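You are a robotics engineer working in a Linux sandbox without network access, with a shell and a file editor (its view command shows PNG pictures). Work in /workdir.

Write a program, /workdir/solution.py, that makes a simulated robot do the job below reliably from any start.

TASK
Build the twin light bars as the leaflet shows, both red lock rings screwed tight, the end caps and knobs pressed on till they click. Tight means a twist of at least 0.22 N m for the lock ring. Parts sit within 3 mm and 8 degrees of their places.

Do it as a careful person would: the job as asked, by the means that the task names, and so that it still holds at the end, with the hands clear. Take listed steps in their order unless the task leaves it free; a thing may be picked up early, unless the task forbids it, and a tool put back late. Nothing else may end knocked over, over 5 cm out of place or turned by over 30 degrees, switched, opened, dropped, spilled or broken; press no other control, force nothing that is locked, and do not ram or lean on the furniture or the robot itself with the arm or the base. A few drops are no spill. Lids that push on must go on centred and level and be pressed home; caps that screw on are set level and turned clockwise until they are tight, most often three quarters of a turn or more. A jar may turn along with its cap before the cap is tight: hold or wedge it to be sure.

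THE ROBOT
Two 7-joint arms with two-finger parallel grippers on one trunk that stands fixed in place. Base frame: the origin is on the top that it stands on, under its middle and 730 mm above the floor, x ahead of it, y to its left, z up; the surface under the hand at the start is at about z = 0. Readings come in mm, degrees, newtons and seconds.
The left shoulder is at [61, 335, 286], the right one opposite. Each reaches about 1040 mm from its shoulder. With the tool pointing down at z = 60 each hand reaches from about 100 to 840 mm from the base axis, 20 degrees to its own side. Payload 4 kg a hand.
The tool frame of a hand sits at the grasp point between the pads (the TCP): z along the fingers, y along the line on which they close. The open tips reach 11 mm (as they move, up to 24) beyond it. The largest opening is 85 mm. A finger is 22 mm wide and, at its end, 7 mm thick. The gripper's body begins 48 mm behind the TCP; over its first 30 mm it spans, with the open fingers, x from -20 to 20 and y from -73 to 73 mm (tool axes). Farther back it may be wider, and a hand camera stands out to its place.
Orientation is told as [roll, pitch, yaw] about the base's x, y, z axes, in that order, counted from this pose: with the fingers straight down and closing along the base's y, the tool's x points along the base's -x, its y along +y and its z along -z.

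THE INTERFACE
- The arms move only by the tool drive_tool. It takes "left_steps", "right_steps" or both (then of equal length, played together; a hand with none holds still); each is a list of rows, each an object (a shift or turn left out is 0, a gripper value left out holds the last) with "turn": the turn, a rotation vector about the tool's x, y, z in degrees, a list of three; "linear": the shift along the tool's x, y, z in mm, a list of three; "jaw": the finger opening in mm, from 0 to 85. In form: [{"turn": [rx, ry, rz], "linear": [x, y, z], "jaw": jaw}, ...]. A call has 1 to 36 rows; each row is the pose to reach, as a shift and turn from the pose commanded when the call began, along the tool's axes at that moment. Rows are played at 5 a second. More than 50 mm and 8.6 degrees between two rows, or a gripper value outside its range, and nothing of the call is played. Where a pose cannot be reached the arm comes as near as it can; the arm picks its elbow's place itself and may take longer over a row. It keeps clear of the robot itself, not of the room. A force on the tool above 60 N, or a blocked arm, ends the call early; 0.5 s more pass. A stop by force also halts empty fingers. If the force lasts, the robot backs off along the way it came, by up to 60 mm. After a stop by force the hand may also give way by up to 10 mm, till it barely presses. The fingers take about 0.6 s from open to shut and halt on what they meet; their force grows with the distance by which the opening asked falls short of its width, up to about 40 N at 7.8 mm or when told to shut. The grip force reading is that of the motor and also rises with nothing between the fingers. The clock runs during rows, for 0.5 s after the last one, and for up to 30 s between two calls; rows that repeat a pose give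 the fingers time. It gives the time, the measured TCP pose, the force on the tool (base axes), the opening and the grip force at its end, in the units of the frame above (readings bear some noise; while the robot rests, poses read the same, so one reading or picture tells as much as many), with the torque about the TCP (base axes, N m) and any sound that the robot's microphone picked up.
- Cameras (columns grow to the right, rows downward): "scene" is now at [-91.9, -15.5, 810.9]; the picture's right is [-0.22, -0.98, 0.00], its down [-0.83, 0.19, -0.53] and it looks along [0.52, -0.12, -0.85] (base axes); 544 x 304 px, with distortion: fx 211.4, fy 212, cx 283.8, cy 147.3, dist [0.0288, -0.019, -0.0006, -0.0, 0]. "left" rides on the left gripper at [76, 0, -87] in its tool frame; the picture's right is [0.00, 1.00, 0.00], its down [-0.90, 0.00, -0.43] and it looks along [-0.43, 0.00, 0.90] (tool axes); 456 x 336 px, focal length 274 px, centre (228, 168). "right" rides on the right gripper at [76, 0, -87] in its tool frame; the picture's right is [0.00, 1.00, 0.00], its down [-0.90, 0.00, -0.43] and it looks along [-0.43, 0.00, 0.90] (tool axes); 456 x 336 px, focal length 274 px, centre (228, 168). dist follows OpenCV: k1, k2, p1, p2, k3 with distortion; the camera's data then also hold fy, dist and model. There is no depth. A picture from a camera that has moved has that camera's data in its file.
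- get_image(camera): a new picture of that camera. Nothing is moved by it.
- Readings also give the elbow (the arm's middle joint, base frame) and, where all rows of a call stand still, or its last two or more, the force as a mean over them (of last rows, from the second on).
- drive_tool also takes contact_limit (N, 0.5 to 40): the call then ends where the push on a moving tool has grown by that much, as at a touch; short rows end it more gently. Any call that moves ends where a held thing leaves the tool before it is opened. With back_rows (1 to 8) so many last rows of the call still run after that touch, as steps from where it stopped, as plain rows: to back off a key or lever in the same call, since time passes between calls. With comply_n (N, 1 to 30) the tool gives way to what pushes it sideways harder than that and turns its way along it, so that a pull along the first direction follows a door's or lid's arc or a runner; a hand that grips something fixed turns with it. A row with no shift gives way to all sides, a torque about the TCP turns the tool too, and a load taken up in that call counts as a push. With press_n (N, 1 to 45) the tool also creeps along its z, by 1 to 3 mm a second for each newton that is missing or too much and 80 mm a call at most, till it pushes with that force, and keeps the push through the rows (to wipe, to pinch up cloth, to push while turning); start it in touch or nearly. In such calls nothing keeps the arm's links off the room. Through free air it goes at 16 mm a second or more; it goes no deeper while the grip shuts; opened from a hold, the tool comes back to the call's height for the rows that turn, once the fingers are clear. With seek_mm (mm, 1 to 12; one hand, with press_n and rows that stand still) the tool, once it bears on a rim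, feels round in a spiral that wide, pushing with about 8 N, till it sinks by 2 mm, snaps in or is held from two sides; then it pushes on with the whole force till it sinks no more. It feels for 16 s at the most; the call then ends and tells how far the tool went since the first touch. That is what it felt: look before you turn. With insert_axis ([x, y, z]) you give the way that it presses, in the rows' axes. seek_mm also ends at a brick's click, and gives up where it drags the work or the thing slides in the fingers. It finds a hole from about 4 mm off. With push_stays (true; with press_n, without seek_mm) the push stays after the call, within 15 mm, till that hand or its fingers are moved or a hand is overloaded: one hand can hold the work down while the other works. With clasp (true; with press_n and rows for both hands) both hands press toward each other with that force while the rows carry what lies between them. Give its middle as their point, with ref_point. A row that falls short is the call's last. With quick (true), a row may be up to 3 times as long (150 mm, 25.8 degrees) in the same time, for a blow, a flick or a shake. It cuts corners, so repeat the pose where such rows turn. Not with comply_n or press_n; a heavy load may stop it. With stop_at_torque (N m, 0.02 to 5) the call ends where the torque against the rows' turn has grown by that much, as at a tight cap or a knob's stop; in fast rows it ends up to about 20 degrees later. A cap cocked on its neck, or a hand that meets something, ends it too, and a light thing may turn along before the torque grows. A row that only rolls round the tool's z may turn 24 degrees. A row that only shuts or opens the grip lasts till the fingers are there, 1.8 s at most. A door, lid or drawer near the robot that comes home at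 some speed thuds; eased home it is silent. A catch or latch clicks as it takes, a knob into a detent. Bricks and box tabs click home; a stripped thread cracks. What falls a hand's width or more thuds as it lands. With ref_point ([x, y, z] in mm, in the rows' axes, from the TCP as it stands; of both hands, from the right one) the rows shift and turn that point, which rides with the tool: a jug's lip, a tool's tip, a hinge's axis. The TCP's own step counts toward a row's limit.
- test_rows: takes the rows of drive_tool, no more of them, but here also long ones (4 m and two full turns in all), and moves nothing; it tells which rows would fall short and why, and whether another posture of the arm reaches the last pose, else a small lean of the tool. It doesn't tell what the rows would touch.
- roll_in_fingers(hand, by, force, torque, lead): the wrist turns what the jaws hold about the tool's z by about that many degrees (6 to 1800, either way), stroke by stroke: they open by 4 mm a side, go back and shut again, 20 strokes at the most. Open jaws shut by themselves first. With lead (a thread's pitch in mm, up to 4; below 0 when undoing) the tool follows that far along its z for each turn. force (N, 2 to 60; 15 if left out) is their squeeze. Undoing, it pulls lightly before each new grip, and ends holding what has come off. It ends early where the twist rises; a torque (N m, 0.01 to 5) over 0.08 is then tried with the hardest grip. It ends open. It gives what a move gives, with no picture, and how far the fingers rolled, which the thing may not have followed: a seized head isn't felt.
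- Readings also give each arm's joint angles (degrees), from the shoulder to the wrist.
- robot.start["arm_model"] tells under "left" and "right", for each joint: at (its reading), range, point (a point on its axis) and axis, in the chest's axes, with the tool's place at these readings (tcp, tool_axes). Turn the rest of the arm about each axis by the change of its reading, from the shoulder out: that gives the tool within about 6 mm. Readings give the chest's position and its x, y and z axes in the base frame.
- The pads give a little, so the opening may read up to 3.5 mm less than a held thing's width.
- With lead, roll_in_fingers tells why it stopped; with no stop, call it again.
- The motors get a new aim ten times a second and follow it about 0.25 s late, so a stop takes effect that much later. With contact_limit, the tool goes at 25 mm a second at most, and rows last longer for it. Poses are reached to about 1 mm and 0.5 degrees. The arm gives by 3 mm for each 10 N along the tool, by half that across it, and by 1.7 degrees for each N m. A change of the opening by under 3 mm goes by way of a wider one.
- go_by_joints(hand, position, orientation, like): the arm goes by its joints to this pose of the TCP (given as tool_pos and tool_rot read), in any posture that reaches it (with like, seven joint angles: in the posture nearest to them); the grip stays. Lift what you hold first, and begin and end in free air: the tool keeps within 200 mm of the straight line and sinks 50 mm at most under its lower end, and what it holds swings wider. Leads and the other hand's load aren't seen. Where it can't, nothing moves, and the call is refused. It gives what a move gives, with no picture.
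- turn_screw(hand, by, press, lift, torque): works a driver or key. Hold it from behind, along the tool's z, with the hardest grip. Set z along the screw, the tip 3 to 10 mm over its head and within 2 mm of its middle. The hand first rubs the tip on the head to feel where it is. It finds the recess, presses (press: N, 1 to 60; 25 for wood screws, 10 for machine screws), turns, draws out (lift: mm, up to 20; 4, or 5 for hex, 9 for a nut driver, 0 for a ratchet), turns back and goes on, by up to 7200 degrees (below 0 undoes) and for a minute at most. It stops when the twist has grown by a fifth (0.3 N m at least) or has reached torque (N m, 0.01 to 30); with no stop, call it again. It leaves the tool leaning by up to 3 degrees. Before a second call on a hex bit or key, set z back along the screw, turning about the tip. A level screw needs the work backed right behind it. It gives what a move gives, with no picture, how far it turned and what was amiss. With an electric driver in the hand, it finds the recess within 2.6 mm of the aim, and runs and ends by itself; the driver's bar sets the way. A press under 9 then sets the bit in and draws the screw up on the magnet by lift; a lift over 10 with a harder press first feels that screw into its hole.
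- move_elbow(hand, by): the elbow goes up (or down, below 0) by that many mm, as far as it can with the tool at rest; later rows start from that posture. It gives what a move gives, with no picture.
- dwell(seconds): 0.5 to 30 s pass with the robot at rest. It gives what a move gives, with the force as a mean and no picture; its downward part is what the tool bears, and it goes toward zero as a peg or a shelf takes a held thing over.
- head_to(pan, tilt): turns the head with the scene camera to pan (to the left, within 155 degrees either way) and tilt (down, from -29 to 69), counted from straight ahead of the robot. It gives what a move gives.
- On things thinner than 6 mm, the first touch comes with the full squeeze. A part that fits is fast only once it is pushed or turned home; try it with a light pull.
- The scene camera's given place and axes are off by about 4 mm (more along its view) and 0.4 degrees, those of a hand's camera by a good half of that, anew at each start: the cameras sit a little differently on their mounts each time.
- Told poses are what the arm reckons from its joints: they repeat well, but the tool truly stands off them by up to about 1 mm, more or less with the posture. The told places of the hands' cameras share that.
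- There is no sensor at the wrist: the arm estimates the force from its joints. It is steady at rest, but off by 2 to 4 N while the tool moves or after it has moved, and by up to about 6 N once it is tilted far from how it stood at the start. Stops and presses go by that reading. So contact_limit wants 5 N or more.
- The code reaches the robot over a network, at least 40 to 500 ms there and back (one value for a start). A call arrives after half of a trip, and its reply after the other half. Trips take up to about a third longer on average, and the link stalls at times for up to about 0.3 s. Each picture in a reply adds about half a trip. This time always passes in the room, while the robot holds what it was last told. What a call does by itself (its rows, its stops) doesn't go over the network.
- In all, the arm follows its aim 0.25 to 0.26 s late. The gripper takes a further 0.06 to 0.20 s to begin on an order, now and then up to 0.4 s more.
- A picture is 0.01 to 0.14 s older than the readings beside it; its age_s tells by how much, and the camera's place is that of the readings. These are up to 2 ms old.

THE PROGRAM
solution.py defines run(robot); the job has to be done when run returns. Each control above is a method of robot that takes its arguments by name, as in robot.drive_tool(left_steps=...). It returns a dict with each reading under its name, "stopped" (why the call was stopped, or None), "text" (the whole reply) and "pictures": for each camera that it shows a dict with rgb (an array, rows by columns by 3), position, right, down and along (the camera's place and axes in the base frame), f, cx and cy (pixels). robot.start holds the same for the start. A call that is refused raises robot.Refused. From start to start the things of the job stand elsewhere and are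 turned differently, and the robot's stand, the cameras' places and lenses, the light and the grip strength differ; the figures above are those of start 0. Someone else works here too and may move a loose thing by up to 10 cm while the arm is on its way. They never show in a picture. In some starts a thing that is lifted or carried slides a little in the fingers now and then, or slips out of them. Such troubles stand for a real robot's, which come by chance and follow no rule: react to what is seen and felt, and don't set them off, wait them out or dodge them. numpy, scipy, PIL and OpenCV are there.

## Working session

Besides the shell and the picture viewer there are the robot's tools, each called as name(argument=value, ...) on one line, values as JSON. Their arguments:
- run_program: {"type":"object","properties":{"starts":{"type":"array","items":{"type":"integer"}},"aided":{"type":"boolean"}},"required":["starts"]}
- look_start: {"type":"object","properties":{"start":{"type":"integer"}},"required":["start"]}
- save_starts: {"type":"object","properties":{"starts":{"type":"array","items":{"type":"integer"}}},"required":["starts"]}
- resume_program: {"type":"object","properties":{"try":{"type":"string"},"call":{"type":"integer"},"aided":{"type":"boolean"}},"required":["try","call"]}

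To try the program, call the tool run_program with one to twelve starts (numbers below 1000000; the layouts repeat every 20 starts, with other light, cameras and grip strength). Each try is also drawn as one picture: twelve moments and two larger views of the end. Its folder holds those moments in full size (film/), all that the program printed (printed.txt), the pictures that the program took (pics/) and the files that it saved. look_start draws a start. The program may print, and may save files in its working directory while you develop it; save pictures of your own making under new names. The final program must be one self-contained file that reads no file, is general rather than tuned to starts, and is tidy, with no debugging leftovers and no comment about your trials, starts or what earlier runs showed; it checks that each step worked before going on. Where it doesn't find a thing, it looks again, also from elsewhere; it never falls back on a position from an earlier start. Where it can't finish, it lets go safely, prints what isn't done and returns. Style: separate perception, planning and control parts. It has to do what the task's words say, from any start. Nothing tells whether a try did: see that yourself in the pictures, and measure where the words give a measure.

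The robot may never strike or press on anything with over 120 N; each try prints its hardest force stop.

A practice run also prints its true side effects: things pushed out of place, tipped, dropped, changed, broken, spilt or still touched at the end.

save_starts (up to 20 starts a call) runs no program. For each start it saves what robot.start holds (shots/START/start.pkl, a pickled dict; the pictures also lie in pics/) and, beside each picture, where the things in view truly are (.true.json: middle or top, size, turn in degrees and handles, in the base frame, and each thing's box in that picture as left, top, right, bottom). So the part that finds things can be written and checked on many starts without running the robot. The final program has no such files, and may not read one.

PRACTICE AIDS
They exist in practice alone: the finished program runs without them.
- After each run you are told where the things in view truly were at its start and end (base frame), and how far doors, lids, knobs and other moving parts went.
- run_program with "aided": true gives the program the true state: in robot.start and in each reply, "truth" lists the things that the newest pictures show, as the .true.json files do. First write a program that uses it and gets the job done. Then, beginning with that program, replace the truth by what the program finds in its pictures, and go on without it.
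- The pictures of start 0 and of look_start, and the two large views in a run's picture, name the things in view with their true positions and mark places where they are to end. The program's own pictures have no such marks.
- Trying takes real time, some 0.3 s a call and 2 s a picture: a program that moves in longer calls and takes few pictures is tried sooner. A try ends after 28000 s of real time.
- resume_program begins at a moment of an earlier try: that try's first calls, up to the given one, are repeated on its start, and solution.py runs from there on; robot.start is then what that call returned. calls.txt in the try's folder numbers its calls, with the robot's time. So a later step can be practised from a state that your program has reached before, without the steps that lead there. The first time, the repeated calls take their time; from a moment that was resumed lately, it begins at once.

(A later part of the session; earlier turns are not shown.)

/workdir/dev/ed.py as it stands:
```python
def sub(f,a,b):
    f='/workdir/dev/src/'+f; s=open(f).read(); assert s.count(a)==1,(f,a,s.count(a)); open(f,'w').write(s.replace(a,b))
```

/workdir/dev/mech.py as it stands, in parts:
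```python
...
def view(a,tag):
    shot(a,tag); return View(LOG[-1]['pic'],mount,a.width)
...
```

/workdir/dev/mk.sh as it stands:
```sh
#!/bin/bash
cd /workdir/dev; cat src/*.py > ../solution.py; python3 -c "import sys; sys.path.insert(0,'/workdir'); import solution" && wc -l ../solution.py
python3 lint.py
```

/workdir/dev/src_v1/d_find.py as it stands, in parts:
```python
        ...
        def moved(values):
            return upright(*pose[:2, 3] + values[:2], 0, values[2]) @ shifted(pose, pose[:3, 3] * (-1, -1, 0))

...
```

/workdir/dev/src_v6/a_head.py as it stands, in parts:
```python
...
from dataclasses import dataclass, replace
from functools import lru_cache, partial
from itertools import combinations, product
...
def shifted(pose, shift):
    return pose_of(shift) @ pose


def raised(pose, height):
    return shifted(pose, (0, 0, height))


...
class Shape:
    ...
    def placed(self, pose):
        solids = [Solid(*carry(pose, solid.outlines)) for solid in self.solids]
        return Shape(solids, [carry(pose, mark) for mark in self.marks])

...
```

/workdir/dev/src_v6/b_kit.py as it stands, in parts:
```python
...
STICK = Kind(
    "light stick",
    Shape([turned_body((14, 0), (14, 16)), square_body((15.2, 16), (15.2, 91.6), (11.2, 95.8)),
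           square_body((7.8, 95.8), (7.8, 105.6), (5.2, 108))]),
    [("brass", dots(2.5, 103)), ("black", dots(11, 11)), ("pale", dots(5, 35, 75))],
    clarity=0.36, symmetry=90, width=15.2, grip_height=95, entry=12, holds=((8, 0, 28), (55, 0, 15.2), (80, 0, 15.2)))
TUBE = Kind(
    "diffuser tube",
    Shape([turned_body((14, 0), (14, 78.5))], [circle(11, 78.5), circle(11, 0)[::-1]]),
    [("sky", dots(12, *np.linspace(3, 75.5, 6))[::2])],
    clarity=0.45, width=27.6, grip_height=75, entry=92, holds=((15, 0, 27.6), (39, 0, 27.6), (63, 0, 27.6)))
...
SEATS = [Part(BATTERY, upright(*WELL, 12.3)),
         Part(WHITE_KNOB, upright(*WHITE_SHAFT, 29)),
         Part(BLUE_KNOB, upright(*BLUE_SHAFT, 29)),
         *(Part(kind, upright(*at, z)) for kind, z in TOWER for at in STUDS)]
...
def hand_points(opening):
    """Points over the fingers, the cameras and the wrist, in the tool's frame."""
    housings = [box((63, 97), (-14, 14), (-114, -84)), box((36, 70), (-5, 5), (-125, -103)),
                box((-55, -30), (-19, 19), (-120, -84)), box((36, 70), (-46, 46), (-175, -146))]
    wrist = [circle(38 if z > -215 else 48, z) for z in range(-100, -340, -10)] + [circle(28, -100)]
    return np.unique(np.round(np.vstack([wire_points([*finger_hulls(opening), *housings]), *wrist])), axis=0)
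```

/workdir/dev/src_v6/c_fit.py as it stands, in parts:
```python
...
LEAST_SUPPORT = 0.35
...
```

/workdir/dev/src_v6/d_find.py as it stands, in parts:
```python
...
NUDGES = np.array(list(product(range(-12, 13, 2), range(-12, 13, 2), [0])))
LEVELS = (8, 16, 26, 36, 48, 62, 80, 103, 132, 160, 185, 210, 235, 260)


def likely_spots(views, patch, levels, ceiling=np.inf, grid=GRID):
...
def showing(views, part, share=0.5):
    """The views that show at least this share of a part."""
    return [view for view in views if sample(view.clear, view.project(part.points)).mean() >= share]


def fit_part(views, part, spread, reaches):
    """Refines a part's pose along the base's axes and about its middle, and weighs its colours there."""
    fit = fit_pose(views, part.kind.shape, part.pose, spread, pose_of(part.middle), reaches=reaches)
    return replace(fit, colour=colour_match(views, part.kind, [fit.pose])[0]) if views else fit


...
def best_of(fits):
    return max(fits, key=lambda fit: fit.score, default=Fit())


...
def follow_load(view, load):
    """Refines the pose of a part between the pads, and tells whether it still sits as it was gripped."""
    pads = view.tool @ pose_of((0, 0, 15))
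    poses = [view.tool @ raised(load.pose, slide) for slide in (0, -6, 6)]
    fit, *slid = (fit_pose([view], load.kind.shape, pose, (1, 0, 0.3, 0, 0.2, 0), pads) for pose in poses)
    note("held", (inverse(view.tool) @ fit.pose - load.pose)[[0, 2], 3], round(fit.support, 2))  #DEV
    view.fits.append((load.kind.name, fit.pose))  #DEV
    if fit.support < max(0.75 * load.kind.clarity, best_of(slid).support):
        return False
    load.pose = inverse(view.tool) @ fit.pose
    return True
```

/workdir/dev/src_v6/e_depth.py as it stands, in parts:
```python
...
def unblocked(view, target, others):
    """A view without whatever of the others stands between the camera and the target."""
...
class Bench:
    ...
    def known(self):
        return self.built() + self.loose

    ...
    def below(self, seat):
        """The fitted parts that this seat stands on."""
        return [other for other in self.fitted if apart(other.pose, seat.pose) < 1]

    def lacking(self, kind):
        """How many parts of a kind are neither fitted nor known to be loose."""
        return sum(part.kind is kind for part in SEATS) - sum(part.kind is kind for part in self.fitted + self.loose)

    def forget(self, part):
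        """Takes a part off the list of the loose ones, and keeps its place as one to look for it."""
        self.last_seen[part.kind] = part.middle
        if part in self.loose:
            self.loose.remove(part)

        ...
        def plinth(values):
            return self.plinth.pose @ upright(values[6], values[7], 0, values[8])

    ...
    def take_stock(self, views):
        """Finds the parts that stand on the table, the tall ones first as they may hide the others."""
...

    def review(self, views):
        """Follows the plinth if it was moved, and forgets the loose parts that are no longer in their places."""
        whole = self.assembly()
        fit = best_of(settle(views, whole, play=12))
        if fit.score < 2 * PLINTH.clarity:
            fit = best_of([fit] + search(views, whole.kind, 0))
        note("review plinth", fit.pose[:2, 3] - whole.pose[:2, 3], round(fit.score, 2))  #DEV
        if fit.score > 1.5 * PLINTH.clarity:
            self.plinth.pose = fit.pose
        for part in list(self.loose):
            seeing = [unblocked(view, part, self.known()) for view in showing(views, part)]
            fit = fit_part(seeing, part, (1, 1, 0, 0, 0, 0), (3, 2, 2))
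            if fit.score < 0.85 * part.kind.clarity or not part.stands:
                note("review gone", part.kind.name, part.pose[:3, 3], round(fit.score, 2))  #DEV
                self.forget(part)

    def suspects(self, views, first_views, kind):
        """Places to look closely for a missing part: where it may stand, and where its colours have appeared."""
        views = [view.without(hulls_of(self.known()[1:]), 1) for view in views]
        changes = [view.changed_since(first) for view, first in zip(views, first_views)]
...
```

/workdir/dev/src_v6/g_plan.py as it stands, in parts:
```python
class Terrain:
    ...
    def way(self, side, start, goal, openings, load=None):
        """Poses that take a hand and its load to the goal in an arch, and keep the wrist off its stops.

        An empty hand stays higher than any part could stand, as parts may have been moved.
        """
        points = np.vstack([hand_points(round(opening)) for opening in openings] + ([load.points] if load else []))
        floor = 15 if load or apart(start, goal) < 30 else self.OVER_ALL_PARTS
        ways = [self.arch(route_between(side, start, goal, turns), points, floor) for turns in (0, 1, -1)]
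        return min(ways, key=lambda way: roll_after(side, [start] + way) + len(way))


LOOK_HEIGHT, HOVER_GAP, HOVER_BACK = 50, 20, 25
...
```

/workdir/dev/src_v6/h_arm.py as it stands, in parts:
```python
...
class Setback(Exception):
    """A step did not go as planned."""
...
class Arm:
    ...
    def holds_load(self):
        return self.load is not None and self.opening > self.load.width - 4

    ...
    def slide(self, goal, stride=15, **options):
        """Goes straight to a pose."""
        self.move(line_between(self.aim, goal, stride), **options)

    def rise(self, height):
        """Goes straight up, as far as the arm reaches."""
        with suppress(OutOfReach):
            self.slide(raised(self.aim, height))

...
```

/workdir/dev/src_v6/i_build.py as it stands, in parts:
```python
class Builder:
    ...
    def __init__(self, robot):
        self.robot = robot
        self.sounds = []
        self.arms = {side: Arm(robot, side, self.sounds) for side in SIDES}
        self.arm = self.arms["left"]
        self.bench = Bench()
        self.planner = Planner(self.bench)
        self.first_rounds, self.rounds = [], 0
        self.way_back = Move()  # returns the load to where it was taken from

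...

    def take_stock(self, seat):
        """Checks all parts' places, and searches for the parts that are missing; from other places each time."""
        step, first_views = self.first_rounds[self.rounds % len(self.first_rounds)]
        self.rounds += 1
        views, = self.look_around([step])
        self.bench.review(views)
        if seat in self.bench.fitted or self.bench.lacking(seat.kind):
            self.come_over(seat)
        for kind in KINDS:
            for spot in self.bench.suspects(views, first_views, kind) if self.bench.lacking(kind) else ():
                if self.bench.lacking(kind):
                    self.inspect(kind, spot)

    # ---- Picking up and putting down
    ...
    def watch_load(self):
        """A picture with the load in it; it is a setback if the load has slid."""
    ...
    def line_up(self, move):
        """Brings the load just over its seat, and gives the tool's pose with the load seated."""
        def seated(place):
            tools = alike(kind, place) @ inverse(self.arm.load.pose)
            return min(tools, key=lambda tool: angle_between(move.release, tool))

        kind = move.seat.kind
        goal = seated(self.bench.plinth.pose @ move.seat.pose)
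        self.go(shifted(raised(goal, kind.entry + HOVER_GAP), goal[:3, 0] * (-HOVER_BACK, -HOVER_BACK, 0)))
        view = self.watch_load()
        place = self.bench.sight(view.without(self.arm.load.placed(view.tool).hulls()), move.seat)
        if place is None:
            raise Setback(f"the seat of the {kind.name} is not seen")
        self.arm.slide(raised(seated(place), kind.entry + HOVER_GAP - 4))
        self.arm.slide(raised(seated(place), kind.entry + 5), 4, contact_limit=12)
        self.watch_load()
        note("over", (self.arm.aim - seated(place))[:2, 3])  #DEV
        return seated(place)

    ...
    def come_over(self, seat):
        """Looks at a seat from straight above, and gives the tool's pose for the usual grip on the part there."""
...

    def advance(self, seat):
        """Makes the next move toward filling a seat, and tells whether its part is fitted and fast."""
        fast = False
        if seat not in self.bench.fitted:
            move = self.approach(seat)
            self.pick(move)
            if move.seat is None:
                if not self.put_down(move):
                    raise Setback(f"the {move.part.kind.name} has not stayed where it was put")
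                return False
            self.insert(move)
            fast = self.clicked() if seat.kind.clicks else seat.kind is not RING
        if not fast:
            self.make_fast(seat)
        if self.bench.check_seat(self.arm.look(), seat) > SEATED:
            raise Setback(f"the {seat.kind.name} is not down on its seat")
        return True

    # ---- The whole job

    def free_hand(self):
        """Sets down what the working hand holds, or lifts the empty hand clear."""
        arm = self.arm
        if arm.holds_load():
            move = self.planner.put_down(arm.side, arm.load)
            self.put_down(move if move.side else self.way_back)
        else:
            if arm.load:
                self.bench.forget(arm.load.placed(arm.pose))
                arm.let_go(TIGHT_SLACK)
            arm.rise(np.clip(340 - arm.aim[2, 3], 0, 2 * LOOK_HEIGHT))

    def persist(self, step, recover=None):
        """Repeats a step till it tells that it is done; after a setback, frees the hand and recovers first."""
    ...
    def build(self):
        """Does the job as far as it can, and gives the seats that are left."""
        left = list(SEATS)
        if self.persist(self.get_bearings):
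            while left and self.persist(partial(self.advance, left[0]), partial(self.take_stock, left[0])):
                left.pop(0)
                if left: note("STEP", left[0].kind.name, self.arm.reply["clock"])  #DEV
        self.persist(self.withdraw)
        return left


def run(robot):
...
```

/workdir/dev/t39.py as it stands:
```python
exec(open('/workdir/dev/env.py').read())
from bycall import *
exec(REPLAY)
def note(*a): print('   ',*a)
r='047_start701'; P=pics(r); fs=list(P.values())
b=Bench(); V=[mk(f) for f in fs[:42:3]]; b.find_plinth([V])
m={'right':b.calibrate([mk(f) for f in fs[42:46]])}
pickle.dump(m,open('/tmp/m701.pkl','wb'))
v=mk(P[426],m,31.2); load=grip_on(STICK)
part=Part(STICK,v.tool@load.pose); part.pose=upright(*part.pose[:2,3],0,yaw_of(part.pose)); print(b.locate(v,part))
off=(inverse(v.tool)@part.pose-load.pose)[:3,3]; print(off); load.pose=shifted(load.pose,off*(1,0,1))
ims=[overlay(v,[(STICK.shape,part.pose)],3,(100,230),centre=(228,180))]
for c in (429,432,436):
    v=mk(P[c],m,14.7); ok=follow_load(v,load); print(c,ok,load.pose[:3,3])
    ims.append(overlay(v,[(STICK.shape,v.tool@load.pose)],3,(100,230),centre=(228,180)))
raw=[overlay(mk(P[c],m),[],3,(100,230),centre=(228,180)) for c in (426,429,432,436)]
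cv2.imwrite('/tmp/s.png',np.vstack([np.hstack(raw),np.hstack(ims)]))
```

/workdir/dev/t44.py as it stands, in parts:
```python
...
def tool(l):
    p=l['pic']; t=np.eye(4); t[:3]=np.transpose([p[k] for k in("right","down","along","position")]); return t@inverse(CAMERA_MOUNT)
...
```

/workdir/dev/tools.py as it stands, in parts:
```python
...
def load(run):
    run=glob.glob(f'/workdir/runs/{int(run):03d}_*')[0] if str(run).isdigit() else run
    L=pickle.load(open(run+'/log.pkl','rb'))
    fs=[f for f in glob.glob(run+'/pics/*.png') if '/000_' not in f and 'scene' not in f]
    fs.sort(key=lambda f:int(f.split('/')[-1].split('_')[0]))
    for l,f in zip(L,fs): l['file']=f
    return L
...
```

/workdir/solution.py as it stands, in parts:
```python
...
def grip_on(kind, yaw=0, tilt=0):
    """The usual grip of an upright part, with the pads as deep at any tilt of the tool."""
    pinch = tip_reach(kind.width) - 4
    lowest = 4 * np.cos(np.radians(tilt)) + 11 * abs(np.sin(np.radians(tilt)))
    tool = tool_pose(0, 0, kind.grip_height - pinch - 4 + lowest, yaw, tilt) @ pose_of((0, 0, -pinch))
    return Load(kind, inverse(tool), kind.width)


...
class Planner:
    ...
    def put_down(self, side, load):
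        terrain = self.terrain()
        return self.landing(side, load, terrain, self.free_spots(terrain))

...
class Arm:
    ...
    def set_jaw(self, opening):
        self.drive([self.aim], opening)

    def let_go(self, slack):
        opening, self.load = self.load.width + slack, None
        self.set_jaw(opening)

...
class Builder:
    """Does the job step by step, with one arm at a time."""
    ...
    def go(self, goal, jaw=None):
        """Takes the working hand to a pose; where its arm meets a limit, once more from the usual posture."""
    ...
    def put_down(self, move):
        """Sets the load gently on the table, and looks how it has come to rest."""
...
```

```bash
cd /workdir/dev; python3 - <<'P'
from ed import sub
# A
sub('d_find.py','''    poses = [view.tool @ raised(load.pose, slide) for slide in (0, -6, 6)]
''','''    poses = [view.tool @ shifted(load.pose, (x, 0, z)) for x, z in ((0, 0), *SLIDES)]
''')
sub('d_find.py','''max(0.75 * load.kind.clarity, best_of(slid).support)''','''max(LEAST_SUPPORT, 0.75 * load.kind.clarity, best_of(slid).support)''')
sub('d_find.py','''LEVELS = (8, 16, 26, 36, 48, 62, 80, 103, 132, 160, 185, 210, 235, 260)
''','''LEVELS = (8, 16, 26, 36, 48, 62, 80, 103, 132, 160, 185, 210, 235, 260)
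SLIDES = ((0, -12), (0, -6), (0, 6), (0, 12), (0, 18), (-5, 0), (5, 0))  # of a held part, along the tool's x and z
''')
# B
sub('g_plan.py','''        An empty hand stays higher than any part could stand, as parts may have been moved.
        """
        points = np.vstack([hand_points(round(opening)) for opening in openings] + ([load.points] if load else []))
''','''        An empty hand stays higher than any part could stand, as parts may have been moved.
        A load gets room to slide down in the fingers.
        """
        carried = [load.points, load.points + (0, 0, 12)] if load else []
        points = np.vstack([hand_points(round(opening)) for opening in openings] + carried)
''')
sub('i_build.py','''        self.arm.slide(raised(seated(place), kind.entry + HOVER_GAP - 4))
        self.arm.slide(raised(seated(place), kind.entry + 5), 4, contact_limit=12)
        self.watch_load()
''','''        just_over = raised(seated(place), kind.entry + 5)
        self.arm.slide(raised(seated(place), kind.entry + HOVER_GAP - 2))
        self.arm.slide(just_over, 4, contact_limit=12)
        if self.watch_load().tool[2, 3] > just_over[2, 3] + 2.5:
            raise Setback(f"the {kind.name} has touched down too soon")
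''')
sub('i_build.py','''        """Sets down what the working hand holds, or lifts the empty hand clear."""
        arm = self.arm
        if arm.holds_load():
''','''        """Lifts the working hand clear, and sets down what it holds."""
        arm = self.arm
        if arm.holds_load():
            arm.rise(LOOK_HEIGHT)
''')
# C
sub('e_depth.py','''        for part in list(self.loose):
            seeing = [unblocked(view, part, self.known()) for view in showing(views, part)]
            fit = fit_part(seeing, part, (1, 1, 0, 0, 0, 0), (3, 2, 2))
            if fit.score < 0.85 * part.kind.clarity or not part.stands:
                note("review gone", part.kind.name, part.pose[:3, 3], round(fit.score, 2))  #DEV
                self.forget(part)
''','''        for part in list(self.loose):
            if not (part.stands and self.still_there(views, part)):
                note("review gone", part.kind.name, part.pose[:3, 3])  #DEV
                self.forget(part)

    def in_doubt(self, views, seat):
        """Whether this is the top part of a tower, which nothing holds down, and the views don't bear it out."""
        on_top = seat.kind in (STICK, TUBE) and self.below(seat)[-1:] == [seat]
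        return on_top and not self.still_there(views, seat.placed(self.plinth.pose))
''')
sub('e_depth.py','''    def review(self, views):
''','''    def still_there(self, views, part):
        seeing = [unblocked(view, part, self.known()) for view in showing(views, part)]
        if not part.stands: note("still there", part.kind.name, part.pose[:3, 3], len(seeing), round(fit_part(seeing, part, (1, 1, 0, 0, 0, 0), (3, 2, 2)).score, 2))  #DEV
        return fit_part(seeing, part, (1, 1, 0, 0, 0, 0), (3, 2, 2)).score >= 0.85 * part.kind.clarity

    def review(self, views):
''')
sub('i_build.py','''    def take_stock(self, seat):
''','''    def take_stock(self):
''')
sub('i_build.py','''        self.bench.review(views)
        if seat in self.bench.fitted or self.bench.lacking(seat.kind):
            self.come_over(seat)
''','''        self.bench.review(views)
        current = self.seats_left()[0]
        if current in self.bench.fitted or self.bench.lacking(current.kind):
            self.come_over(current)
        for seat in reversed(SEATS):
            if self.bench.in_doubt(views, seat):
                self.come_over(seat)
''')
sub('i_build.py','''    def advance(self, seat):
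        """Makes the next move toward filling a seat, and tells whether its part is fitted and fast."""
        fast = False
''','''    def advance(self):
        """Makes a move toward filling the next seat, and tells whether its part is fitted and fast."""
        seat, fast = self.seats_left()[0], False
''')
sub('i_build.py','''is not down on its seat")
        return True

    # ---- The whole job
''','''is not down on its seat")
        self.checked.add(seat)
        return True

    # ---- The whole job

    def seats_left(self):
        return [seat for seat in SEATS if not (seat in self.bench.fitted and seat in self.checked)]
''')
sub('i_build.py','''        self.first_rounds, self.rounds = [], 0
''','''        self.checked = set()  # the seats whose parts have been found to be fast and right down
        self.first_rounds, self.rounds = [], 0
''')
sub('i_build.py','''        left = list(SEATS)
        if self.persist(self.get_bearings):
            while left and self.persist(partial(self.advance, left[0]), partial(self.take_stock, left[0])):
                left.pop(0)
                if left: note("STEP", left[0].kind.name, self.arm.reply["clock"])  #DEV
        self.persist(self.withdraw)
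        return left
''','''        if self.persist(self.get_bearings):
            for _ in range(2 * len(SEATS)):  # a part that has come off is fitted again
                if not self.seats_left() or not self.persist(self.advance, self.take_stock):
                    break
                if self.seats_left(): note("STEP", self.seats_left()[0].kind.name, self.arm.reply["clock"])  #DEV
        self.persist(self.withdraw)
        return self.seats_left()
''')
sub('a_head.py','from functools import lru_cache, partial','from functools import lru_cache')
P
grep -n "partial" src/*; cat drop_hook.py; python3 t39.py | grep -v "^  "
```

```text
DROPS={}
_travel=Arm.travel; _init=Builder.__init__
def _new_init(self,robot):
    global RNG
    RNG=np.random.default_rng(int(abs(sum(robot.start['left_tool_pos']))*10)+SEED)
    for k in RNG.choice(len(KINDS),NDROPS,replace=False): DROPS[KINDS[k]]=int(RNG.integers(sum(s.kind is KINDS[k] for s in SEATS)))+1
    note('DROPS',[(k.name,n) for k,n in DROPS.items()])
    _init(self,robot)
def _new_travel(self,goal,terrain,jaw=None):
    if self.load and self.load.kind in DROPS:
        DROPS[self.load.kind]-=1
        if DROPS[self.load.kind]==0:
            poses=terrain.way(self.side,self.aim,goal,[self.opening],self.load)
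            k=int(RNG.integers(3,len(poses)))
            self.drive(poses[:k]); load,self.load=self.load,None
            note('DROP',load.kind.name,(self.aim@load.pose)[:3,3])
            self.drive((poses[k:]+poses[-1:]*4)[:4],load.width+6); self.load=load
            self.drive([self.aim],0)
    _travel(self,goal,terrain,jaw)
Arm.travel=_new_travel; Builder.__init__=_new_init
_push_home=Builder.push_home; _pick=Builder.pick; SHORT={}; COUNT=[0]
def _new_push_home(self,kind,goal):
    if kind.clicks and kind not in SHORT and RNG.random()<0.4:
        SHORT[kind]=1; note('DROP short push',kind.name)
        self.arm.push(raised(goal,4),1.5,8); return True
    return _push_home(self,kind,goal)
def _new_pick(self,move):
    _pick(self,move)
    if COUNT[0]<1 and RNG.random()<0.08:
        COUNT[0]+=1; d=RNG.uniform(-7,7,3); note('DROP fake slide',move.part.kind.name,d)
        self.arm.load.pose=pose_of((d[0],0,d[1]))@turned_about((0,0,15),(0,d[2],0))@self.arm.load.pose
Builder.push_home=_new_push_home; Builder.pick=_new_pick
2.806386430149555
[ 0.16 -0.07  0.04]
429 False [ 0.16  0.   95.04]
432 False [ 0.16  0.   95.04]
436 False [ 0.16  0.   95.04]
```

```bash
cd /workdir/dev; cat > slide_hook.py <<'P'


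_init=Builder.__init__; _pick=Builder.pick; _follow=follow_load; _advance=Builder.advance
def _new_init(self,robot):
    global RNG,HIDE,KNOCK
    RNG=np.random.default_rng(int(abs(sum(robot.start['left_tool_pos']))*10)+SEED)
    HIDE=set(RNG.choice([0,1,3,5,7,8,9,10,11,12,13,14,15],3,replace=False)); KNOCK={int(RNG.choice([7,8,11,12,9,13]))}
    note('DROP plan',HIDE,KNOCK); _init(self,robot)
def _new_pick(self,move):
    _pick(self,move)
    if move.seat and SEATS.index(move.seat) in HIDE:
        HIDE.remove(SEATS.index(move.seat)); d=RNG.uniform(7,17); note('DROP hidden slide',move.part.kind.name,d)
        self.arm.load.pose=raised(self.arm.load.pose,-d); self.arm.load.hidden=True
def follow_load(view,load):
    if getattr(load,'hidden',False) and sys._getframe(1).f_code.co_name=='watch_load': return True
    return _follow(view,load)
def _new_advance(self):
    seat=self.seats_left()[0]; done=_advance(self)
    if done and SEATS.index(seat) in KNOCK:
        KNOCK.clear(); arm=self.arm; tool=self.come_over(seat); arm.slide(tool); arm.set_jaw(0); arm.load=grip_on(seat.kind)
        move=self.planner.put_down(arm.side,arm.load); self.go(raised(move.release,1)); arm.let_go(16); arm.rise(120)
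        note('DROP taken off',seat.kind.name,(move.release@move.load.pose)[:3,3])
    return done
Builder.__init__=_new_init; Builder.pick=_new_pick; Builder.advance=_new_advance
P
cat > mkslide.sh <<'S'
#!/bin/bash
cd /workdir/dev; ./mk.sh; (echo "SEED=$1"; cat slide_hook.py) >> ../solution.py
S
chmod +x mkslide.sh; ./mkslide.sh 1
```

```text
2017 ../solution.py
unused: ['time']
long: [2002, 2010, 2012]
```

run_program(starts=[701,1002,1007,1010,1012,1015], aided=true)

```text
start 701: the program ran to its end; ended at 1412 s after 629 calls; force stops 0; side effects: none; picture: runs/050_start701/film.png
truly, at the start (base frame, mm): light bar plinth middle [307.0, 20.0, 24.0], turned -90.0 degrees; foot adapter middle [434.0, -96.0, 13.0], turned -97.0 degrees; light stick middle [584.0, 256.0, 54.0], turned 5.0 degrees; diffuser tube middle [204.0, 135.0, 39.0], turned -161.0 degrees; light stick middle [355.0, 198.0, 54.0], turned 141.0 degrees; diffuser tube middle [183.0, 228.0, 39.0], turned -139.0 degrees; foot adapter middle [102.0, -185.0, 13.0], turned 149.0 degrees; light stick middle [431.0, 26.0, 54.0], turned -43.0 degrees; diffuser tube middle [405.0, 134.0, 39.0], turned -26.0 degrees; light stick middle [350.0, -274.0, 54.0], turned 157.0 degrees; diffuser tube middle [159.0, -29.0, 39.0], turned 39.0 degrees; battery pack middle [122.0, 37.0, 15.0], turned 162.0 degrees; lock ring middle [464.0, 211.0, 8.0], turned -29.0 degrees; end cap middle [337.0, 291.0, 10.0], turned 15.0 degrees; blue knob middle [455.0, -34.0, 8.0], turned -70.0 degrees; lock ring middle [414.0, -191.0, 8.0], turned -13.0 degrees
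truly, at the end (base frame, mm): light bar plinth middle [303.0, 29.0, 24.0], turned -89.0 degrees; light stick middle [304.0, -66.0, 204.0], turned 1.0 degrees; diffuser tube middle [301.0, 123.0, 109.0], turned -169.0 degrees; light stick middle [301.0, 123.0, 108.0], turned -179.0 degrees; diffuser tube middle [428.0, -1.0, 39.0], turned 169.0 degrees; light stick middle [304.0, -66.0, 108.0], turned 1.0 degrees; diffuser tube middle [303.0, -66.0, 205.0], turned -44.0 degrees; light stick middle [301.0, 123.0, 204.0], turned -89.0 degrees; diffuser tube middle [304.0, -65.0, 109.0], turned 49.0 degrees; battery pack middle [320.0, 29.0, 27.0], turned 91.0 degrees; lock ring middle [301.0, 124.0, 39.0], turned -110.0 degrees; end cap middle [304.0, -66.0, 256.0], turned -95.0 degrees; blue knob middle [277.0, 56.0, 37.0], turned 22.0 degrees; lock ring middle [304.0, -66.0, 39.0], turned 8.0 degrees; end cap middle [301.0, 123.0, 256.0], turned 66.0 degrees; white knob middle [278.0, 0.0, 37.0], turned -94.0 degrees
Setback: the lock ring does not go onto its seat.
Setback: the diffuser tube does not go onto its seat.
The twin light bars are built.

start 1002: the program ran to its end; ended at 1519 s after 682 calls; force stops 0; side effects: none; picture: runs/050_start1002/film.png
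truly, at the start (base frame, mm): light bar plinth middle [327.0, -28.0, 24.0], turned -74.0 degrees; foot adapter middle [186.0, -55.0, 13.0], turned -143.0 degrees; light stick middle [361.0, 243.0, 54.0], turned 73.0 degrees; diffuser tube middle [477.0, 218.0, 39.0], turned -17.0 degrees; light stick middle [353.0, 291.0, 54.0], turned 5.0 degrees; diffuser tube middle [470.0, 69.0, 39.0], turned 149.0 degrees; foot adapter middle [473.0, -133.0, 13.0], turned 159.0 degrees; light stick middle [380.0, -347.0, 54.0], turned -17.0 degrees; diffuser tube middle [173.0, 35.0, 39.0], turned 4.0 degrees; light stick middle [432.0, -218.0, 54.0], turned 92.0 degrees; diffuser tube middle [133.0, -47.0, 39.0], turned 171.0 degrees; battery pack middle [232.0, 154.0, 15.0], turned 171.0 degrees; lock ring middle [396.0, 160.0, 8.0], turned 158.0 degrees; end cap middle [228.0, 291.0, 10.0], turned -87.0 degrees; blue knob middle [229.0, -215.0, 8.0], turned -167.0 degrees; lock ring middle [220.0, -285.0, 8.0], turned 53.0 degrees
truly, at the end (base frame, mm): light bar plinth middle [327.0, -28.0, 24.0], turned -74.0 degrees; light stick middle [301.0, 63.0, 108.0], turned 106.0 degrees; diffuser tube middle [354.0, -119.0, 205.0], turned -51.0 degrees; light stick middle [301.0, 63.0, 204.0], turned -74.0 degrees; diffuser tube middle [353.0, -119.0, 109.0], turned 145.0 degrees; light stick middle [354.0, -119.0, 204.0], turned 16.0 degrees; diffuser tube middle [331.0, 190.0, 39.0], turned -9.0 degrees; light stick middle [354.0, -119.0, 108.0], turned 106.0 degrees; diffuser tube middle [300.0, 63.0, 205.0], turned -153.0 degrees; battery pack middle [344.0, -23.0, 27.0], turned 106.0 degrees; lock ring middle [301.0, 63.0, 39.0], turned 160.0 degrees; end cap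 middle [354.0, -119.0, 256.0], turned -21.0 degrees; blue knob middle [296.0, -8.0, 37.0], turned -102.0 degrees; lock ring middle [354.0, -119.0, 39.0], turned 63.0 degrees; end cap middle [301.0, 63.0, 256.0], turned 29.0 degrees; white knob middle [311.0, -62.0, 37.0], turned 102.0 degrees
Setback: the battery pack slipped out of the fingers.
Setback: the lock ring does not go onto its seat.
Setback: the light stick does not go onto its seat.
The twin light bars are built.

start 1007: the program ran to its end; ended at 4428 s after 2188 calls; force stops 0; side effects: none; picture: runs/050_start1007/film.png
truly, at the start (base frame, mm): light bar plinth middle [345.0, -35.0, 24.0], turned -94.0 degrees; foot adapter middle [232.0, 260.0, 13.0], turned -82.0 degrees; light stick middle [446.0, -45.0, 54.0], turned 147.0 degrees; diffuser tube middle [487.0, 128.0, 39.0], turned 129.0 degrees; light stick middle [486.0, 215.0, 54.0], turned -164.0 degrees; diffuser tube middle [488.0, 26.0, 39.0], turned -126.0 degrees; foot adapter middle [249.0, -346.0, 13.0], turned 138.0 degrees; light stick middle [450.0, -186.0, 54.0], turned 53.0 degrees; diffuser tube middle [481.0, -111.0, 39.0], turned 94.0 degrees; light stick middle [446.0, -251.0, 54.0], turned 153.0 degrees; diffuser tube middle [213.0, -143.0, 39.0], turned -41.0 degrees; battery pack middle [190.0, -66.0, 15.0], turned 53.0 degrees; lock ring middle [157.0, 233.0, 8.0], turned 1.0 degrees; end cap middle [309.0, 232.0, 10.0], turned -142.0 degrees; blue knob middle [395.0, 229.0, 8.0], turned 130.0 degrees; lock ring middle [171.0, -221.0, 8.0], turned 123.0 degrees
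truly, at the end (base frame, mm): light bar plinth middle [340.0, -22.0, 24.0], turned -93.0 degrees; foot adapter middle [378.0, 35.0, 41.0], turned -153.0 degrees; light stick middle [392.0, 186.0, 54.0], turned -120.0 degrees; diffuser tube middle [487.0, 128.0, 39.0], turned 129.0 degrees; light stick middle [486.0, 215.0, 54.0], turned -164.0 degrees; diffuser tube middle [488.0, 26.0, 39.0], turned -126.0 degrees; foot adapter middle [336.0, -117.0, 53.0], turned 177.0 degrees; light stick middle [217.0, 1.0, 54.0], turned 60.0 degrees; diffuser tube middle [481.0, -111.0, 39.0], turned 94.0 degrees; light stick middle [446.0, -251.0, 54.0], turned 153.0 degrees; diffuser tube middle [213.0, -143.0, 39.0], turned -41.0 degrees; battery pack middle [357.0, -23.0, 27.0], turned 87.0 degrees; lock ring middle [346.0, 73.0, 39.0], turned 114.0 degrees; end cap middle [309.0, 232.0, 10.0], turned -142.0 degrees; blue knob middle [317.0, 7.0, 37.0], turned 176.0 degrees; lock ring middle [335.0, -117.0, 39.0], turned 122.0 degrees
Setback: the seat of the lock ring is not seen.
Setback: the light stick does not go onto its seat.
Setback: the light stick does not go onto its seat.
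Setback: the light stick does not go onto its seat.
Setback: the light stick does not go onto its seat.
Setback: the light stick does not go onto its seat.
Setback: the light stick does not go onto its seat.
Setback: the light stick does not go onto its seat.
Setback: the light stick does not go onto its seat.
Setback: the light stick does not go onto its seat.
Setback: the light stick does not go onto its seat.
Setback: the light stick does not go onto its seat.
Setback: the light stick does not go onto its seat.
Setback: the light stick does not go onto its seat.
Setback: the light stick does not go onto its seat.
Setback: the light stick does not go onto its seat.
Setback: the light stick does not go onto its seat.
Setback: the light stick does not go onto its seat.
Setback: the light stick does not go onto its seat.
Setback: the light stick does not go onto its seat.
Setback: the light stick does not go onto its seat.
Not done: light stick, light stick, diffuser tube, diffuser tube, light stick, light stick, diffuser tube, diffuser tube, end cap, end cap.

start 1010: the program ran to its end; ended at 1766 s after 812 calls; force stops 0; side effects: none; picture: runs/050_start1010/film.png
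truly, at the start (base frame, mm): light bar plinth middle [348.0, 51.0, 24.0], turned -92.0 degrees; foot adapter middle [254.0, 133.0, 13.0], turned -114.0 degrees; light stick middle [379.0, 298.0, 54.0], turned 100.0 degrees; diffuser tube middle [448.0, 261.0, 39.0], turned 22.0 degrees; light stick middle [461.0, 202.0, 54.0], turned -6.0 degrees; diffuser tube middle [476.0, 62.0, 39.0], turned -27.0 degrees; foot adapter middle [455.0, -100.0, 13.0], turned 72.0 degrees; light stick middle [138.0, 63.0, 54.0], turned -51.0 degrees; diffuser tube middle [336.0, -264.0, 39.0], turned -3.0 degrees; light stick middle [477.0, -18.0, 54.0], turned -177.0 degrees; diffuser tube middle [248.0, -9.0, 39.0], turned 2.0 degrees; battery pack middle [209.0, -186.0, 15.0], turned 124.0 degrees; lock ring middle [251.0, 343.0, 8.0], turned 166.0 degrees; end cap middle [168.0, 155.0, 10.0], turned 72.0 degrees; blue knob middle [191.0, 18.0, 8.0], turned -160.0 degrees; lock ring middle [395.0, -258.0, 8.0], turned 70.0 degrees
truly, at the end (base frame, mm): light bar plinth middle [337.0, 44.0, 24.0], turned -88.0 degrees; light stick middle [340.0, -51.0, 204.0], turned -178.0 degrees; diffuser tube middle [334.0, 139.0, 205.0], turned -6.0 degrees; diffuser tube middle [340.0, -52.0, 109.0], turned -54.0 degrees; light stick middle [334.0, 139.0, 204.0], turned 2.0 degrees; diffuser tube middle [339.0, -51.0, 205.0], turned 17.0 degrees; light stick middle [339.0, -51.0, 108.0], turned -178.0 degrees; diffuser tube middle [333.0, 138.0, 109.0], turned 5.0 degrees; battery pack middle [354.0, 44.0, 27.0], turned 92.0 degrees; lock ring middle [340.0, -51.0, 39.0], turned 97.0 degrees; end cap middle [340.0, -51.0, 256.0], turned 30.0 degrees; blue knob middle [311.0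, 71.0, 37.0], turned -179.0 degrees; lock ring middle [334.0, 138.0, 39.0], turned 112.0 degrees; end cap middle [334.0, 139.0, 256.0], turned 159.0 degrees; white knob middle [313.0, 15.0, 37.0], turned 114.0 degrees; large sail middle [382.0, -515.0, 45.0], turned -90.0 degrees
Setback: the battery pack does not go onto its seat.
Setback: the seat of the foot adapter is not seen.
Setback: the diffuser tube does not go onto its seat.
Setback: the light stick has slid in the fingers.
The twin light bars are built.

start 1012: the program ran to its end; ended at 1832 s after 790 calls; force stops 1, the hardest at 60 N; side effects: none; picture: runs/050_start1012/film.png
truly, at the start (base frame, mm): light bar plinth middle [342.0, 21.0, 24.0], turned -91.0 degrees; foot adapter middle [148.0, -197.0, 13.0], turned 123.0 degrees; light stick middle [475.0, -24.0, 54.0], turned 33.0 degrees; diffuser tube middle [186.0, 359.0, 39.0], turned -116.0 degrees; light stick middle [251.0, -23.0, 54.0], turned -123.0 degrees; diffuser tube middle [217.0, 76.0, 39.0], turned -72.0 degrees; foot adapter middle [427.0, 101.0, 13.0], turned 80.0 degrees; light stick middle [104.0, -127.0, 54.0], turned 168.0 degrees; diffuser tube middle [168.0, -267.0, 39.0], turned -115.0 degrees; light stick middle [445.0, -88.0, 54.0], turned -131.0 degrees; diffuser tube middle [256.0, -223.0, 39.0], turned -151.0 degrees; battery pack middle [107.0, 152.0, 15.0], turned 76.0 degrees; lock ring middle [458.0, 232.0, 8.0], turned 73.0 degrees; end cap middle [443.0, 46.0, 10.0], turned -131.0 degrees; blue knob middle [184.0, 184.0, 8.0], turned -152.0 degrees; lock ring middle [266.0, -374.0, 8.0], turned 174.0 degrees
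truly, at the end (base frame, mm): light bar plinth middle [342.0, 21.0, 24.0], turned -91.0 degrees; light stick middle [344.0, 115.0, 204.0], turned 89.0 degrees; diffuser tube middle [344.0, 115.0, 205.0], turned -170.0 degrees; light stick middle [344.0, 115.0, 108.0], turned -91.0 degrees; diffuser tube middle [344.0, 116.0, 109.0], turned -94.0 degrees; light stick middle [340.0, -74.0, 204.0], turned 179.0 degrees; diffuser tube middle [340.0, -73.0, 205.0], turned -116.0 degrees; light stick middle [340.0, -74.0, 108.0], turned 179.0 degrees; diffuser tube middle [340.0, -74.0, 109.0], turned -129.0 degrees; battery pack middle [359.0, 21.0, 27.0], turned 89.0 degrees; lock ring middle [344.0, 116.0, 39.0], turned 18.0 degrees; end cap middle [344.0, 115.0, 256.0], turned -133.0 degrees; blue knob middle [318.0, 49.0, 37.0], turned 127.0 degrees; lock ring middle [341.0, -74.0, 39.0], turned -155.0 degrees; end cap middle [340.0, -74.0, 256.0], turned 95.0 degrees; white knob middle [317.0, -7.0, 37.0], turned -163.0 degrees
Setback: the diffuser tube does not go onto its seat.
Setback: the diffuser tube does not go onto its seat.
Setback: the diffuser tube does not go onto its seat.
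Setback: stopped in row 33 (right hand): the force on the tool passed its limit at 60 N (the readings are from after the stop); the commanded pose is now the measured one.
The twin light bars are built.

start 1015: the program ran to its end; ended at 1555 s after 791 calls; force stops 0; side effects: none; picture: runs/050_start1015/film.png
truly, at the start (base frame, mm): light bar plinth middle [340.0, 27.0, 24.0], turned -84.0 degrees; foot adapter middle [202.0, -90.0, 13.0], turned -62.0 degrees; light stick middle [194.0, 313.0, 54.0], turned -121.0 degrees; diffuser tube middle [177.0, 121.0, 39.0], turned 0.0 degrees; light stick middle [168.0, 231.0, 54.0], turned -41.0 degrees; diffuser tube middle [448.0, -91.0, 39.0], turned -117.0 degrees; foot adapter middle [175.0, -161.0, 13.0], turned -97.0 degrees; light stick middle [404.0, -155.0, 54.0], turned -10.0 degrees; diffuser tube middle [151.0, -211.0, 39.0], turned 166.0 degrees; light stick middle [262.0, -187.0, 54.0], turned -35.0 degrees; diffuser tube middle [170.0, -369.0, 39.0], turned -152.0 degrees; battery pack middle [340.0, -197.0, 15.0], turned -94.0 degrees; lock ring middle [435.0, 246.0, 8.0], turned -99.0 degrees; end cap middle [466.0, 102.0, 10.0], turned -118.0 degrees; blue knob middle [451.0, -18.0, 8.0], turned -21.0 degrees; lock ring middle [481.0, -178.0, 8.0], turned 92.0 degrees
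truly, at the end (base frame, mm): light bar plinth middle [341.0, 26.0, 24.0], turned -84.0 degrees; light stick middle [350.0, -68.0, 204.0], turned -85.0 degrees; diffuser tube middle [367.0, -187.0, 39.0], turned -47.0 degrees; light stick middle [331.0, 121.0, 108.0], turned 7.0 degrees; diffuser tube middle [349.0, -68.0, 109.0], turned -100.0 degrees; light stick middle [350.0, -68.0, 108.0], turned 7.0 degrees; diffuser tube middle [331.0, 120.0, 205.0], turned -158.0 degrees; light stick middle [331.0, 120.0, 204.0], turned 5.0 degrees; diffuser tube middle [349.0, -68.0, 205.0], turned -116.0 degrees; battery pack middle [357.0, 28.0, 27.0], turned -85.0 degrees; lock ring middle [331.0, 121.0, 39.0], turned -138.0 degrees; end cap middle [331.0, 120.0, 256.0], turned -123.0 degrees; blue knob middle [313.0, 52.0, 37.0], turned 14.0 degrees; lock ring middle [350.0, -68.0, 39.0], turned 79.0 degrees; end cap middle [350.0, -68.0, 256.0], turned -22.0 degrees; white knob middle [318.0, -4.0, 37.0], turned -152.0 degrees
Setback: the light stick does not go onto its seat.
Setback: the light stick has moved.
Setback: the left arm was held back.
Setback: the light stick has moved.
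Setback: the light stick has moved.
Setback: stopped in row 11 (right hand): the force on the tool changed by as much as was asked; the commanded pose now lies on the row's line, as far along as the tool got.
Setback: stopped in row 11 (right hand): the force on the tool changed by as much as was asked; the commanded pose now lies on the row's line, as far along as the tool got.
Setback: stopped in row 11 (right hand): the force on the tool changed by as much as was asked; the commanded pose now lies on the row's line, as far along as the tool got.
Setback: stopped in row 10 (right hand): the force on the tool changed by as much as was asked; the commanded pose now lies on the row's line, as far along as the tool got.
The twin light bars are built.
```

```bash
cd /workdir/runs; for r in 701 1002 1007 1010 1012 1015; do echo == $r; grep -E "DROP" 050_start$r/notes.txt | cut -c1-120; done; grep -A32 -m1 "DROP hidden slide lock" 050_start1007/notes.txt | cut -c1-150 | grep -v reply
```

```text
== 701
    -1 DROP plan {np.int64(13), np.int64(5), np.int64(15)} {13}
    77 DROP hidden slide lock ring 9.6
    152 DROP hidden slide diffuser tube 11.0
    189 DROP taken off diffuser tube [427.5   0.    0. ]
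    196 DROP hidden slide end cap 9.3
== 1002
    -1 DROP plan {np.int64(0), np.int64(5), np.int64(7)} {9}
    51 DROP hidden slide battery pack 16.2
    98 DROP hidden slide lock ring 15.0
    143 DROP hidden slide light stick 11.9
    191 DROP taken off diffuser tube [330. 190.   0.]
== 1007
    -1 DROP plan {np.int64(8), np.int64(9), np.int64(5)} {11}
    76 DROP hidden slide lock ring 15.9
== 1010
    -1 DROP plan {np.int64(0), np.int64(1), np.int64(3)} {12}
    51 DROP hidden slide battery pack 16.5
    89 DROP hidden slide white knob 14.7
    99 DROP hidden slide foot adapter 9.8
    179 DROP taken off light stick [ 337.5 -165.     0. ]
== 1012
    -1 DROP plan {np.int64(9), np.int64(10), np.int64(14)} {13}
    98 DROP hidden slide diffuser tube 9.1
    136 DROP hidden slide diffuser tube 11.8
    188 DROP taken off diffuser tube [ 320.  -187.5    0. ]
    190 DROP hidden slide diffuser tube 13.5
== 1015
    -1 DROP plan {np.int64(1), np.int64(12), np.int64(15)} {9}
    56 DROP hidden slide white knob 15.4
    102 DROP taken off diffuser tube [ 357.5 -182.5    0. ]
    114 DROP hidden slide light stick 9.5
    270 DROP hidden slide end cap 10.5
    76 DROP hidden slide lock ring 15.9
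    77 plinth [ 0.5 -0.2] -93.72 0.75
    77 tower [-0.  0.] 0.66
    78 over [-0.1  0.3]
    78 push 16.3 []
    79 plinth [-1.1  0.1] -93.3 0.69
    79 tower [0.  0.2] 0.71
    80 over [ 0.2 -0.3]
    80 push 16.9 []
    81 plinth [-0.5  0.6] -94.18 0.11
    81 SETBACK the seat of the lock ring is not seen
    82 held [-0.5 -0. ] 0.16
    82 inspect lock ring [385.  175.   24.8] left 4
    86 marks 75.8 -50.4
    86 identify lock ring [391.5 170.1   7.4] lean 1 0.81 0.89 overlap 0.0 0.77
    100 review plinth [-4.1 13.1] 0.6
    100 plan lock ring to seat left 1.4 37.6 [391.5 170.1  25. ] [ 0. -0.  0.] 156 [345.9  73.2  56.2] [ 0. -0.  0.] 137 ends at lean 0
    101 locate lock ring [391.6 170.    0. ] [ 0.1 -0. ] 0 0.89 0.68
    102 locate lock ring [391.8 169.8   0. ] [ 0.2 -0.2] 0 0.92 0.73
    102 grip [ 0.3  0.1 -0.3] 37.4 [ -5.1  46.2 -44.4 120.4  56.1  37.1 -55. ]
    103 held [-0.  -0.1] 0.91
    103 plinth [ 0.4 -0.2] -93.19 0.59
    103 tower [ 1.1 -0.9] 0.34
    104 held [-0.  0.] 0.9
    104 over [0.3 0. ]
    104 push 0.1 []
    105 plinth [-0.2  0.1] -93.06 0.74
    105 seated lock ring [ 0.6 -0.3  7.4] 0.9 0.69
    105 roll 940.0 [-0.   0.1 -2. ]
    105 roll 143.0 [ 0.4 -0.3 -2.9]
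    106 seated lock ring [-0.8  0.1  0.5] 0.69 0.69
    106 STEP lock ring 654.8
```

```bash
cd /workdir/runs; grep -B14 -A6 "SETBACK stopped in row 33" 050_start1012/notes.txt | cut -c1-170; echo ======; grep -A400 "DROP hidden slide light" 050_start1015/notes.txt | grep -E "SETBACK|plan|identify|locate|short|review|STEP|still" | cut -c1-200 | head -48
```

```text
    197 plinth [0.2 0. ] -90.87 0.61
    197 tower [ 0.1 -0.2] 0.52
    198 over [-0.3  0.2]
    198 push 93.0 []
    199 plinth [-0.4 -0.2] -90.86 0.6
    199 tower [ 0.1 -0.1] 0.52
    200 over [0.5 0.4]
    200 push 92.9 []
    201 plinth [0.1 0.3] -90.88 0.61
    201 tower [ 0.3 -0.2] 0.53
    202 over [-0.2  0. ]
    202 push 92.9 []
    202 SETBACK the diffuser tube does not go onto its seat
    202 reply stopped in row 33 (right hand): the force on the tool passed its limit at 60 N (the readings ar [] [-0.8 -0.6  2.3]
    202 SETBACK stopped in row 33 (right hand): the force on the tool passed its limit at 60 N (the readings are from after the stop); the commanded pose is now the measu
    203 held [-0.6 -0. ] 0.13
    203 inspect diffuser tube [ 322.5 -187.5   39.2] right 4
    207 marks 45.8 46.2
    207 identify diffuser tube [ 309.3 -164.9   13.7] lean 90 0.7 0.99 overlap 0.0 0.7
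    221 review plinth [-0.6  0.1] 0.63
    221 review gone diffuser tube [ 328.7 -199.    13.4]
======
    126 SETBACK the light stick does not go onto its seat
    131 identify light stick [ 336.6 -184.6   53.9] lean 0 0.62 0.68 overlap 0.0 0.51
    145 review plinth [-0.4  0.1] 0.58
    145 still there light stick [331.1 121.5 150. ] 3 0.55
    145 still there diffuser tube [349.3 -67.6  70. ] 3 0.71
    145 plan light stick to seat left 1.9 15.2 [ 336.6 -184.6   95. ] [ 0. -0.  0.] 120 [349.3 -67.6 245. ] [ 0. -0.  0.] 95 ends at lean 0
    146 locate light stick [ 336.6 -184.9    0. ] [-0.1 -0.2] 1 0.72 0.65
    147 locate light stick [ 336.4 -184.5    0. ] [-0.1  0.4] 0 0.77 0.69
    147 SETBACK the light stick has moved
    147 short [340. 225. 310.] [ 8.2  5.7 -0. ] 125.00000000000001 [342.3 225.5 301.8] [-32.3  21.4 -76.9  99.8  22.1  86.1   6. ] ["left joints allow a turn about the tool's z of: [210.0, -200.0]"]
    147 SETBACK the left arm was held back
    161 review plinth [ 0.1 -0.1] 0.67
    161 still there light stick [331.2 121.5 150. ] 3 0.54
    161 still there diffuser tube [349.4 -67.7  70. ] 3 0.84
    161 plan light stick to seat left 2.1 15.2 [ 336.4 -184.5   95. ] [ 0. -0.  0.] 31 [349.4 -67.7 245. ] [ 0. -0.  0.] 96 ends at lean 0
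    162 locate light stick [ 336.8 -184.5    0. ] [ 0.4 -0. ] 0 0.73 0.8
    163 locate light stick [ 337.  -184.3    0. ] [0.1 0.3] 0 0.78 0.78
    163 SETBACK the light stick has moved
    177 review plinth [-0.2  0.2] 0.61
    177 still there light stick [331.  121.7 150. ] 3 0.53
    177 still there diffuser tube [349.2 -67.5  70. ] 3 0.81
    177 plan light stick to seat left 2.1 15.2 [ 337.  -184.3   95. ] [ 0. -0.  0.] -150 [349.2 -67.5 245. ] [ 0. -0.  0.] 96 ends at lean 0
    178 locate light stick [ 336.2 -185.2    0. ] [-0.8 -0.9] 0 0.61 0.57
    179 locate light stick [ 336.7 -185.     0. ] [0.5 0.2] 1 0.57 0.63
    179 SETBACK the light stick has moved
    193 review plinth [ 0.2 -0.1] 0.62
    193 still there light stick [331.1 121.6 150. ] 4 0.62
    193 still there diffuser tube [349.5 -67.5  70. ] 4 0.81
    193 plan light stick to seat right 2.1 15.2 [ 336.7 -185.    95. ] [ 0. -0.  0.] -149 [349.5 -67.5 245. ] [ 0. -0.  0.] -174 ends at lean 0
    194 locate light stick [ 336.4 -184.4    0. ] [-0.3  0.6] 1 0.69 0.66
    194 SETBACK stopped in row 11 (right hand): the force on the tool changed by as much as was asked; the commanded pose now lies on the row's line, as far along as the tool got
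    208 review plinth [-0.2 -0.4] 0.63
    208 still there light stick [331.1 121.2 150. ] 3 0.55
    208 still there diffuser tube [349.1 -67.9  70. ] 3 0.76
    208 plan light stick to seat right 2.3 15.2 [ 336.4 -184.4   95. ] [ 0. -0.  0.] 120 [349.1 -67.9 245. ] [ 0. -0.  0.] -175 ends at lean 0
    209 locate light stick [ 336.4 -184.3    0. ] [0.  0.1] 1 0.77 0.71
    209 SETBACK stopped in row 11 (right hand): the force on the tool changed by as much as was asked; the commanded pose now lies on the row's line, as far along as the tool got
    223 review plinth [0.2 0.5] 0.59
    223 still there light stick [331.2 121.7 150. ] 3 0.51
    223 still there diffuser tube [349.4 -67.4  70. ] 3 0.75
    223 plan light stick to seat right 2.3 15.2 [ 336.4 -184.3   95. ] [ 0. -0.  0.] -59 [349.4 -67.4 245. ] [ 0. -0.  0.] -175 ends at lean 0
    224 locate light stick [ 336.  -184.5    0. ] [-0.4 -0.1] 1 0.81 0.71
    224 SETBACK stopped in row 11 (right hand): the force on the tool changed by as much as was asked; the commanded pose now lies on the row's line, as far along as the tool got
    238 review plinth [ 0.  -0.3] 0.6
    238 still there light stick [331.1 121.5 150. ] 4 0.63
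    238 still there diffuser tube [349.6 -67.6  70. ] 4 0.76
    238 plan light stick to seat right 9.3 15.2 [ 341.  -193.1   97.3] [26.  14.9 -0. ] 120 [348.6 -57.7 247.3] [-29.9  -2.9   0. ] -84 ends at lean 0
    239 locate light stick [ 336.3 -184.9    0. ] [ 0.3 -0.4] 1 0.76 0.75
```

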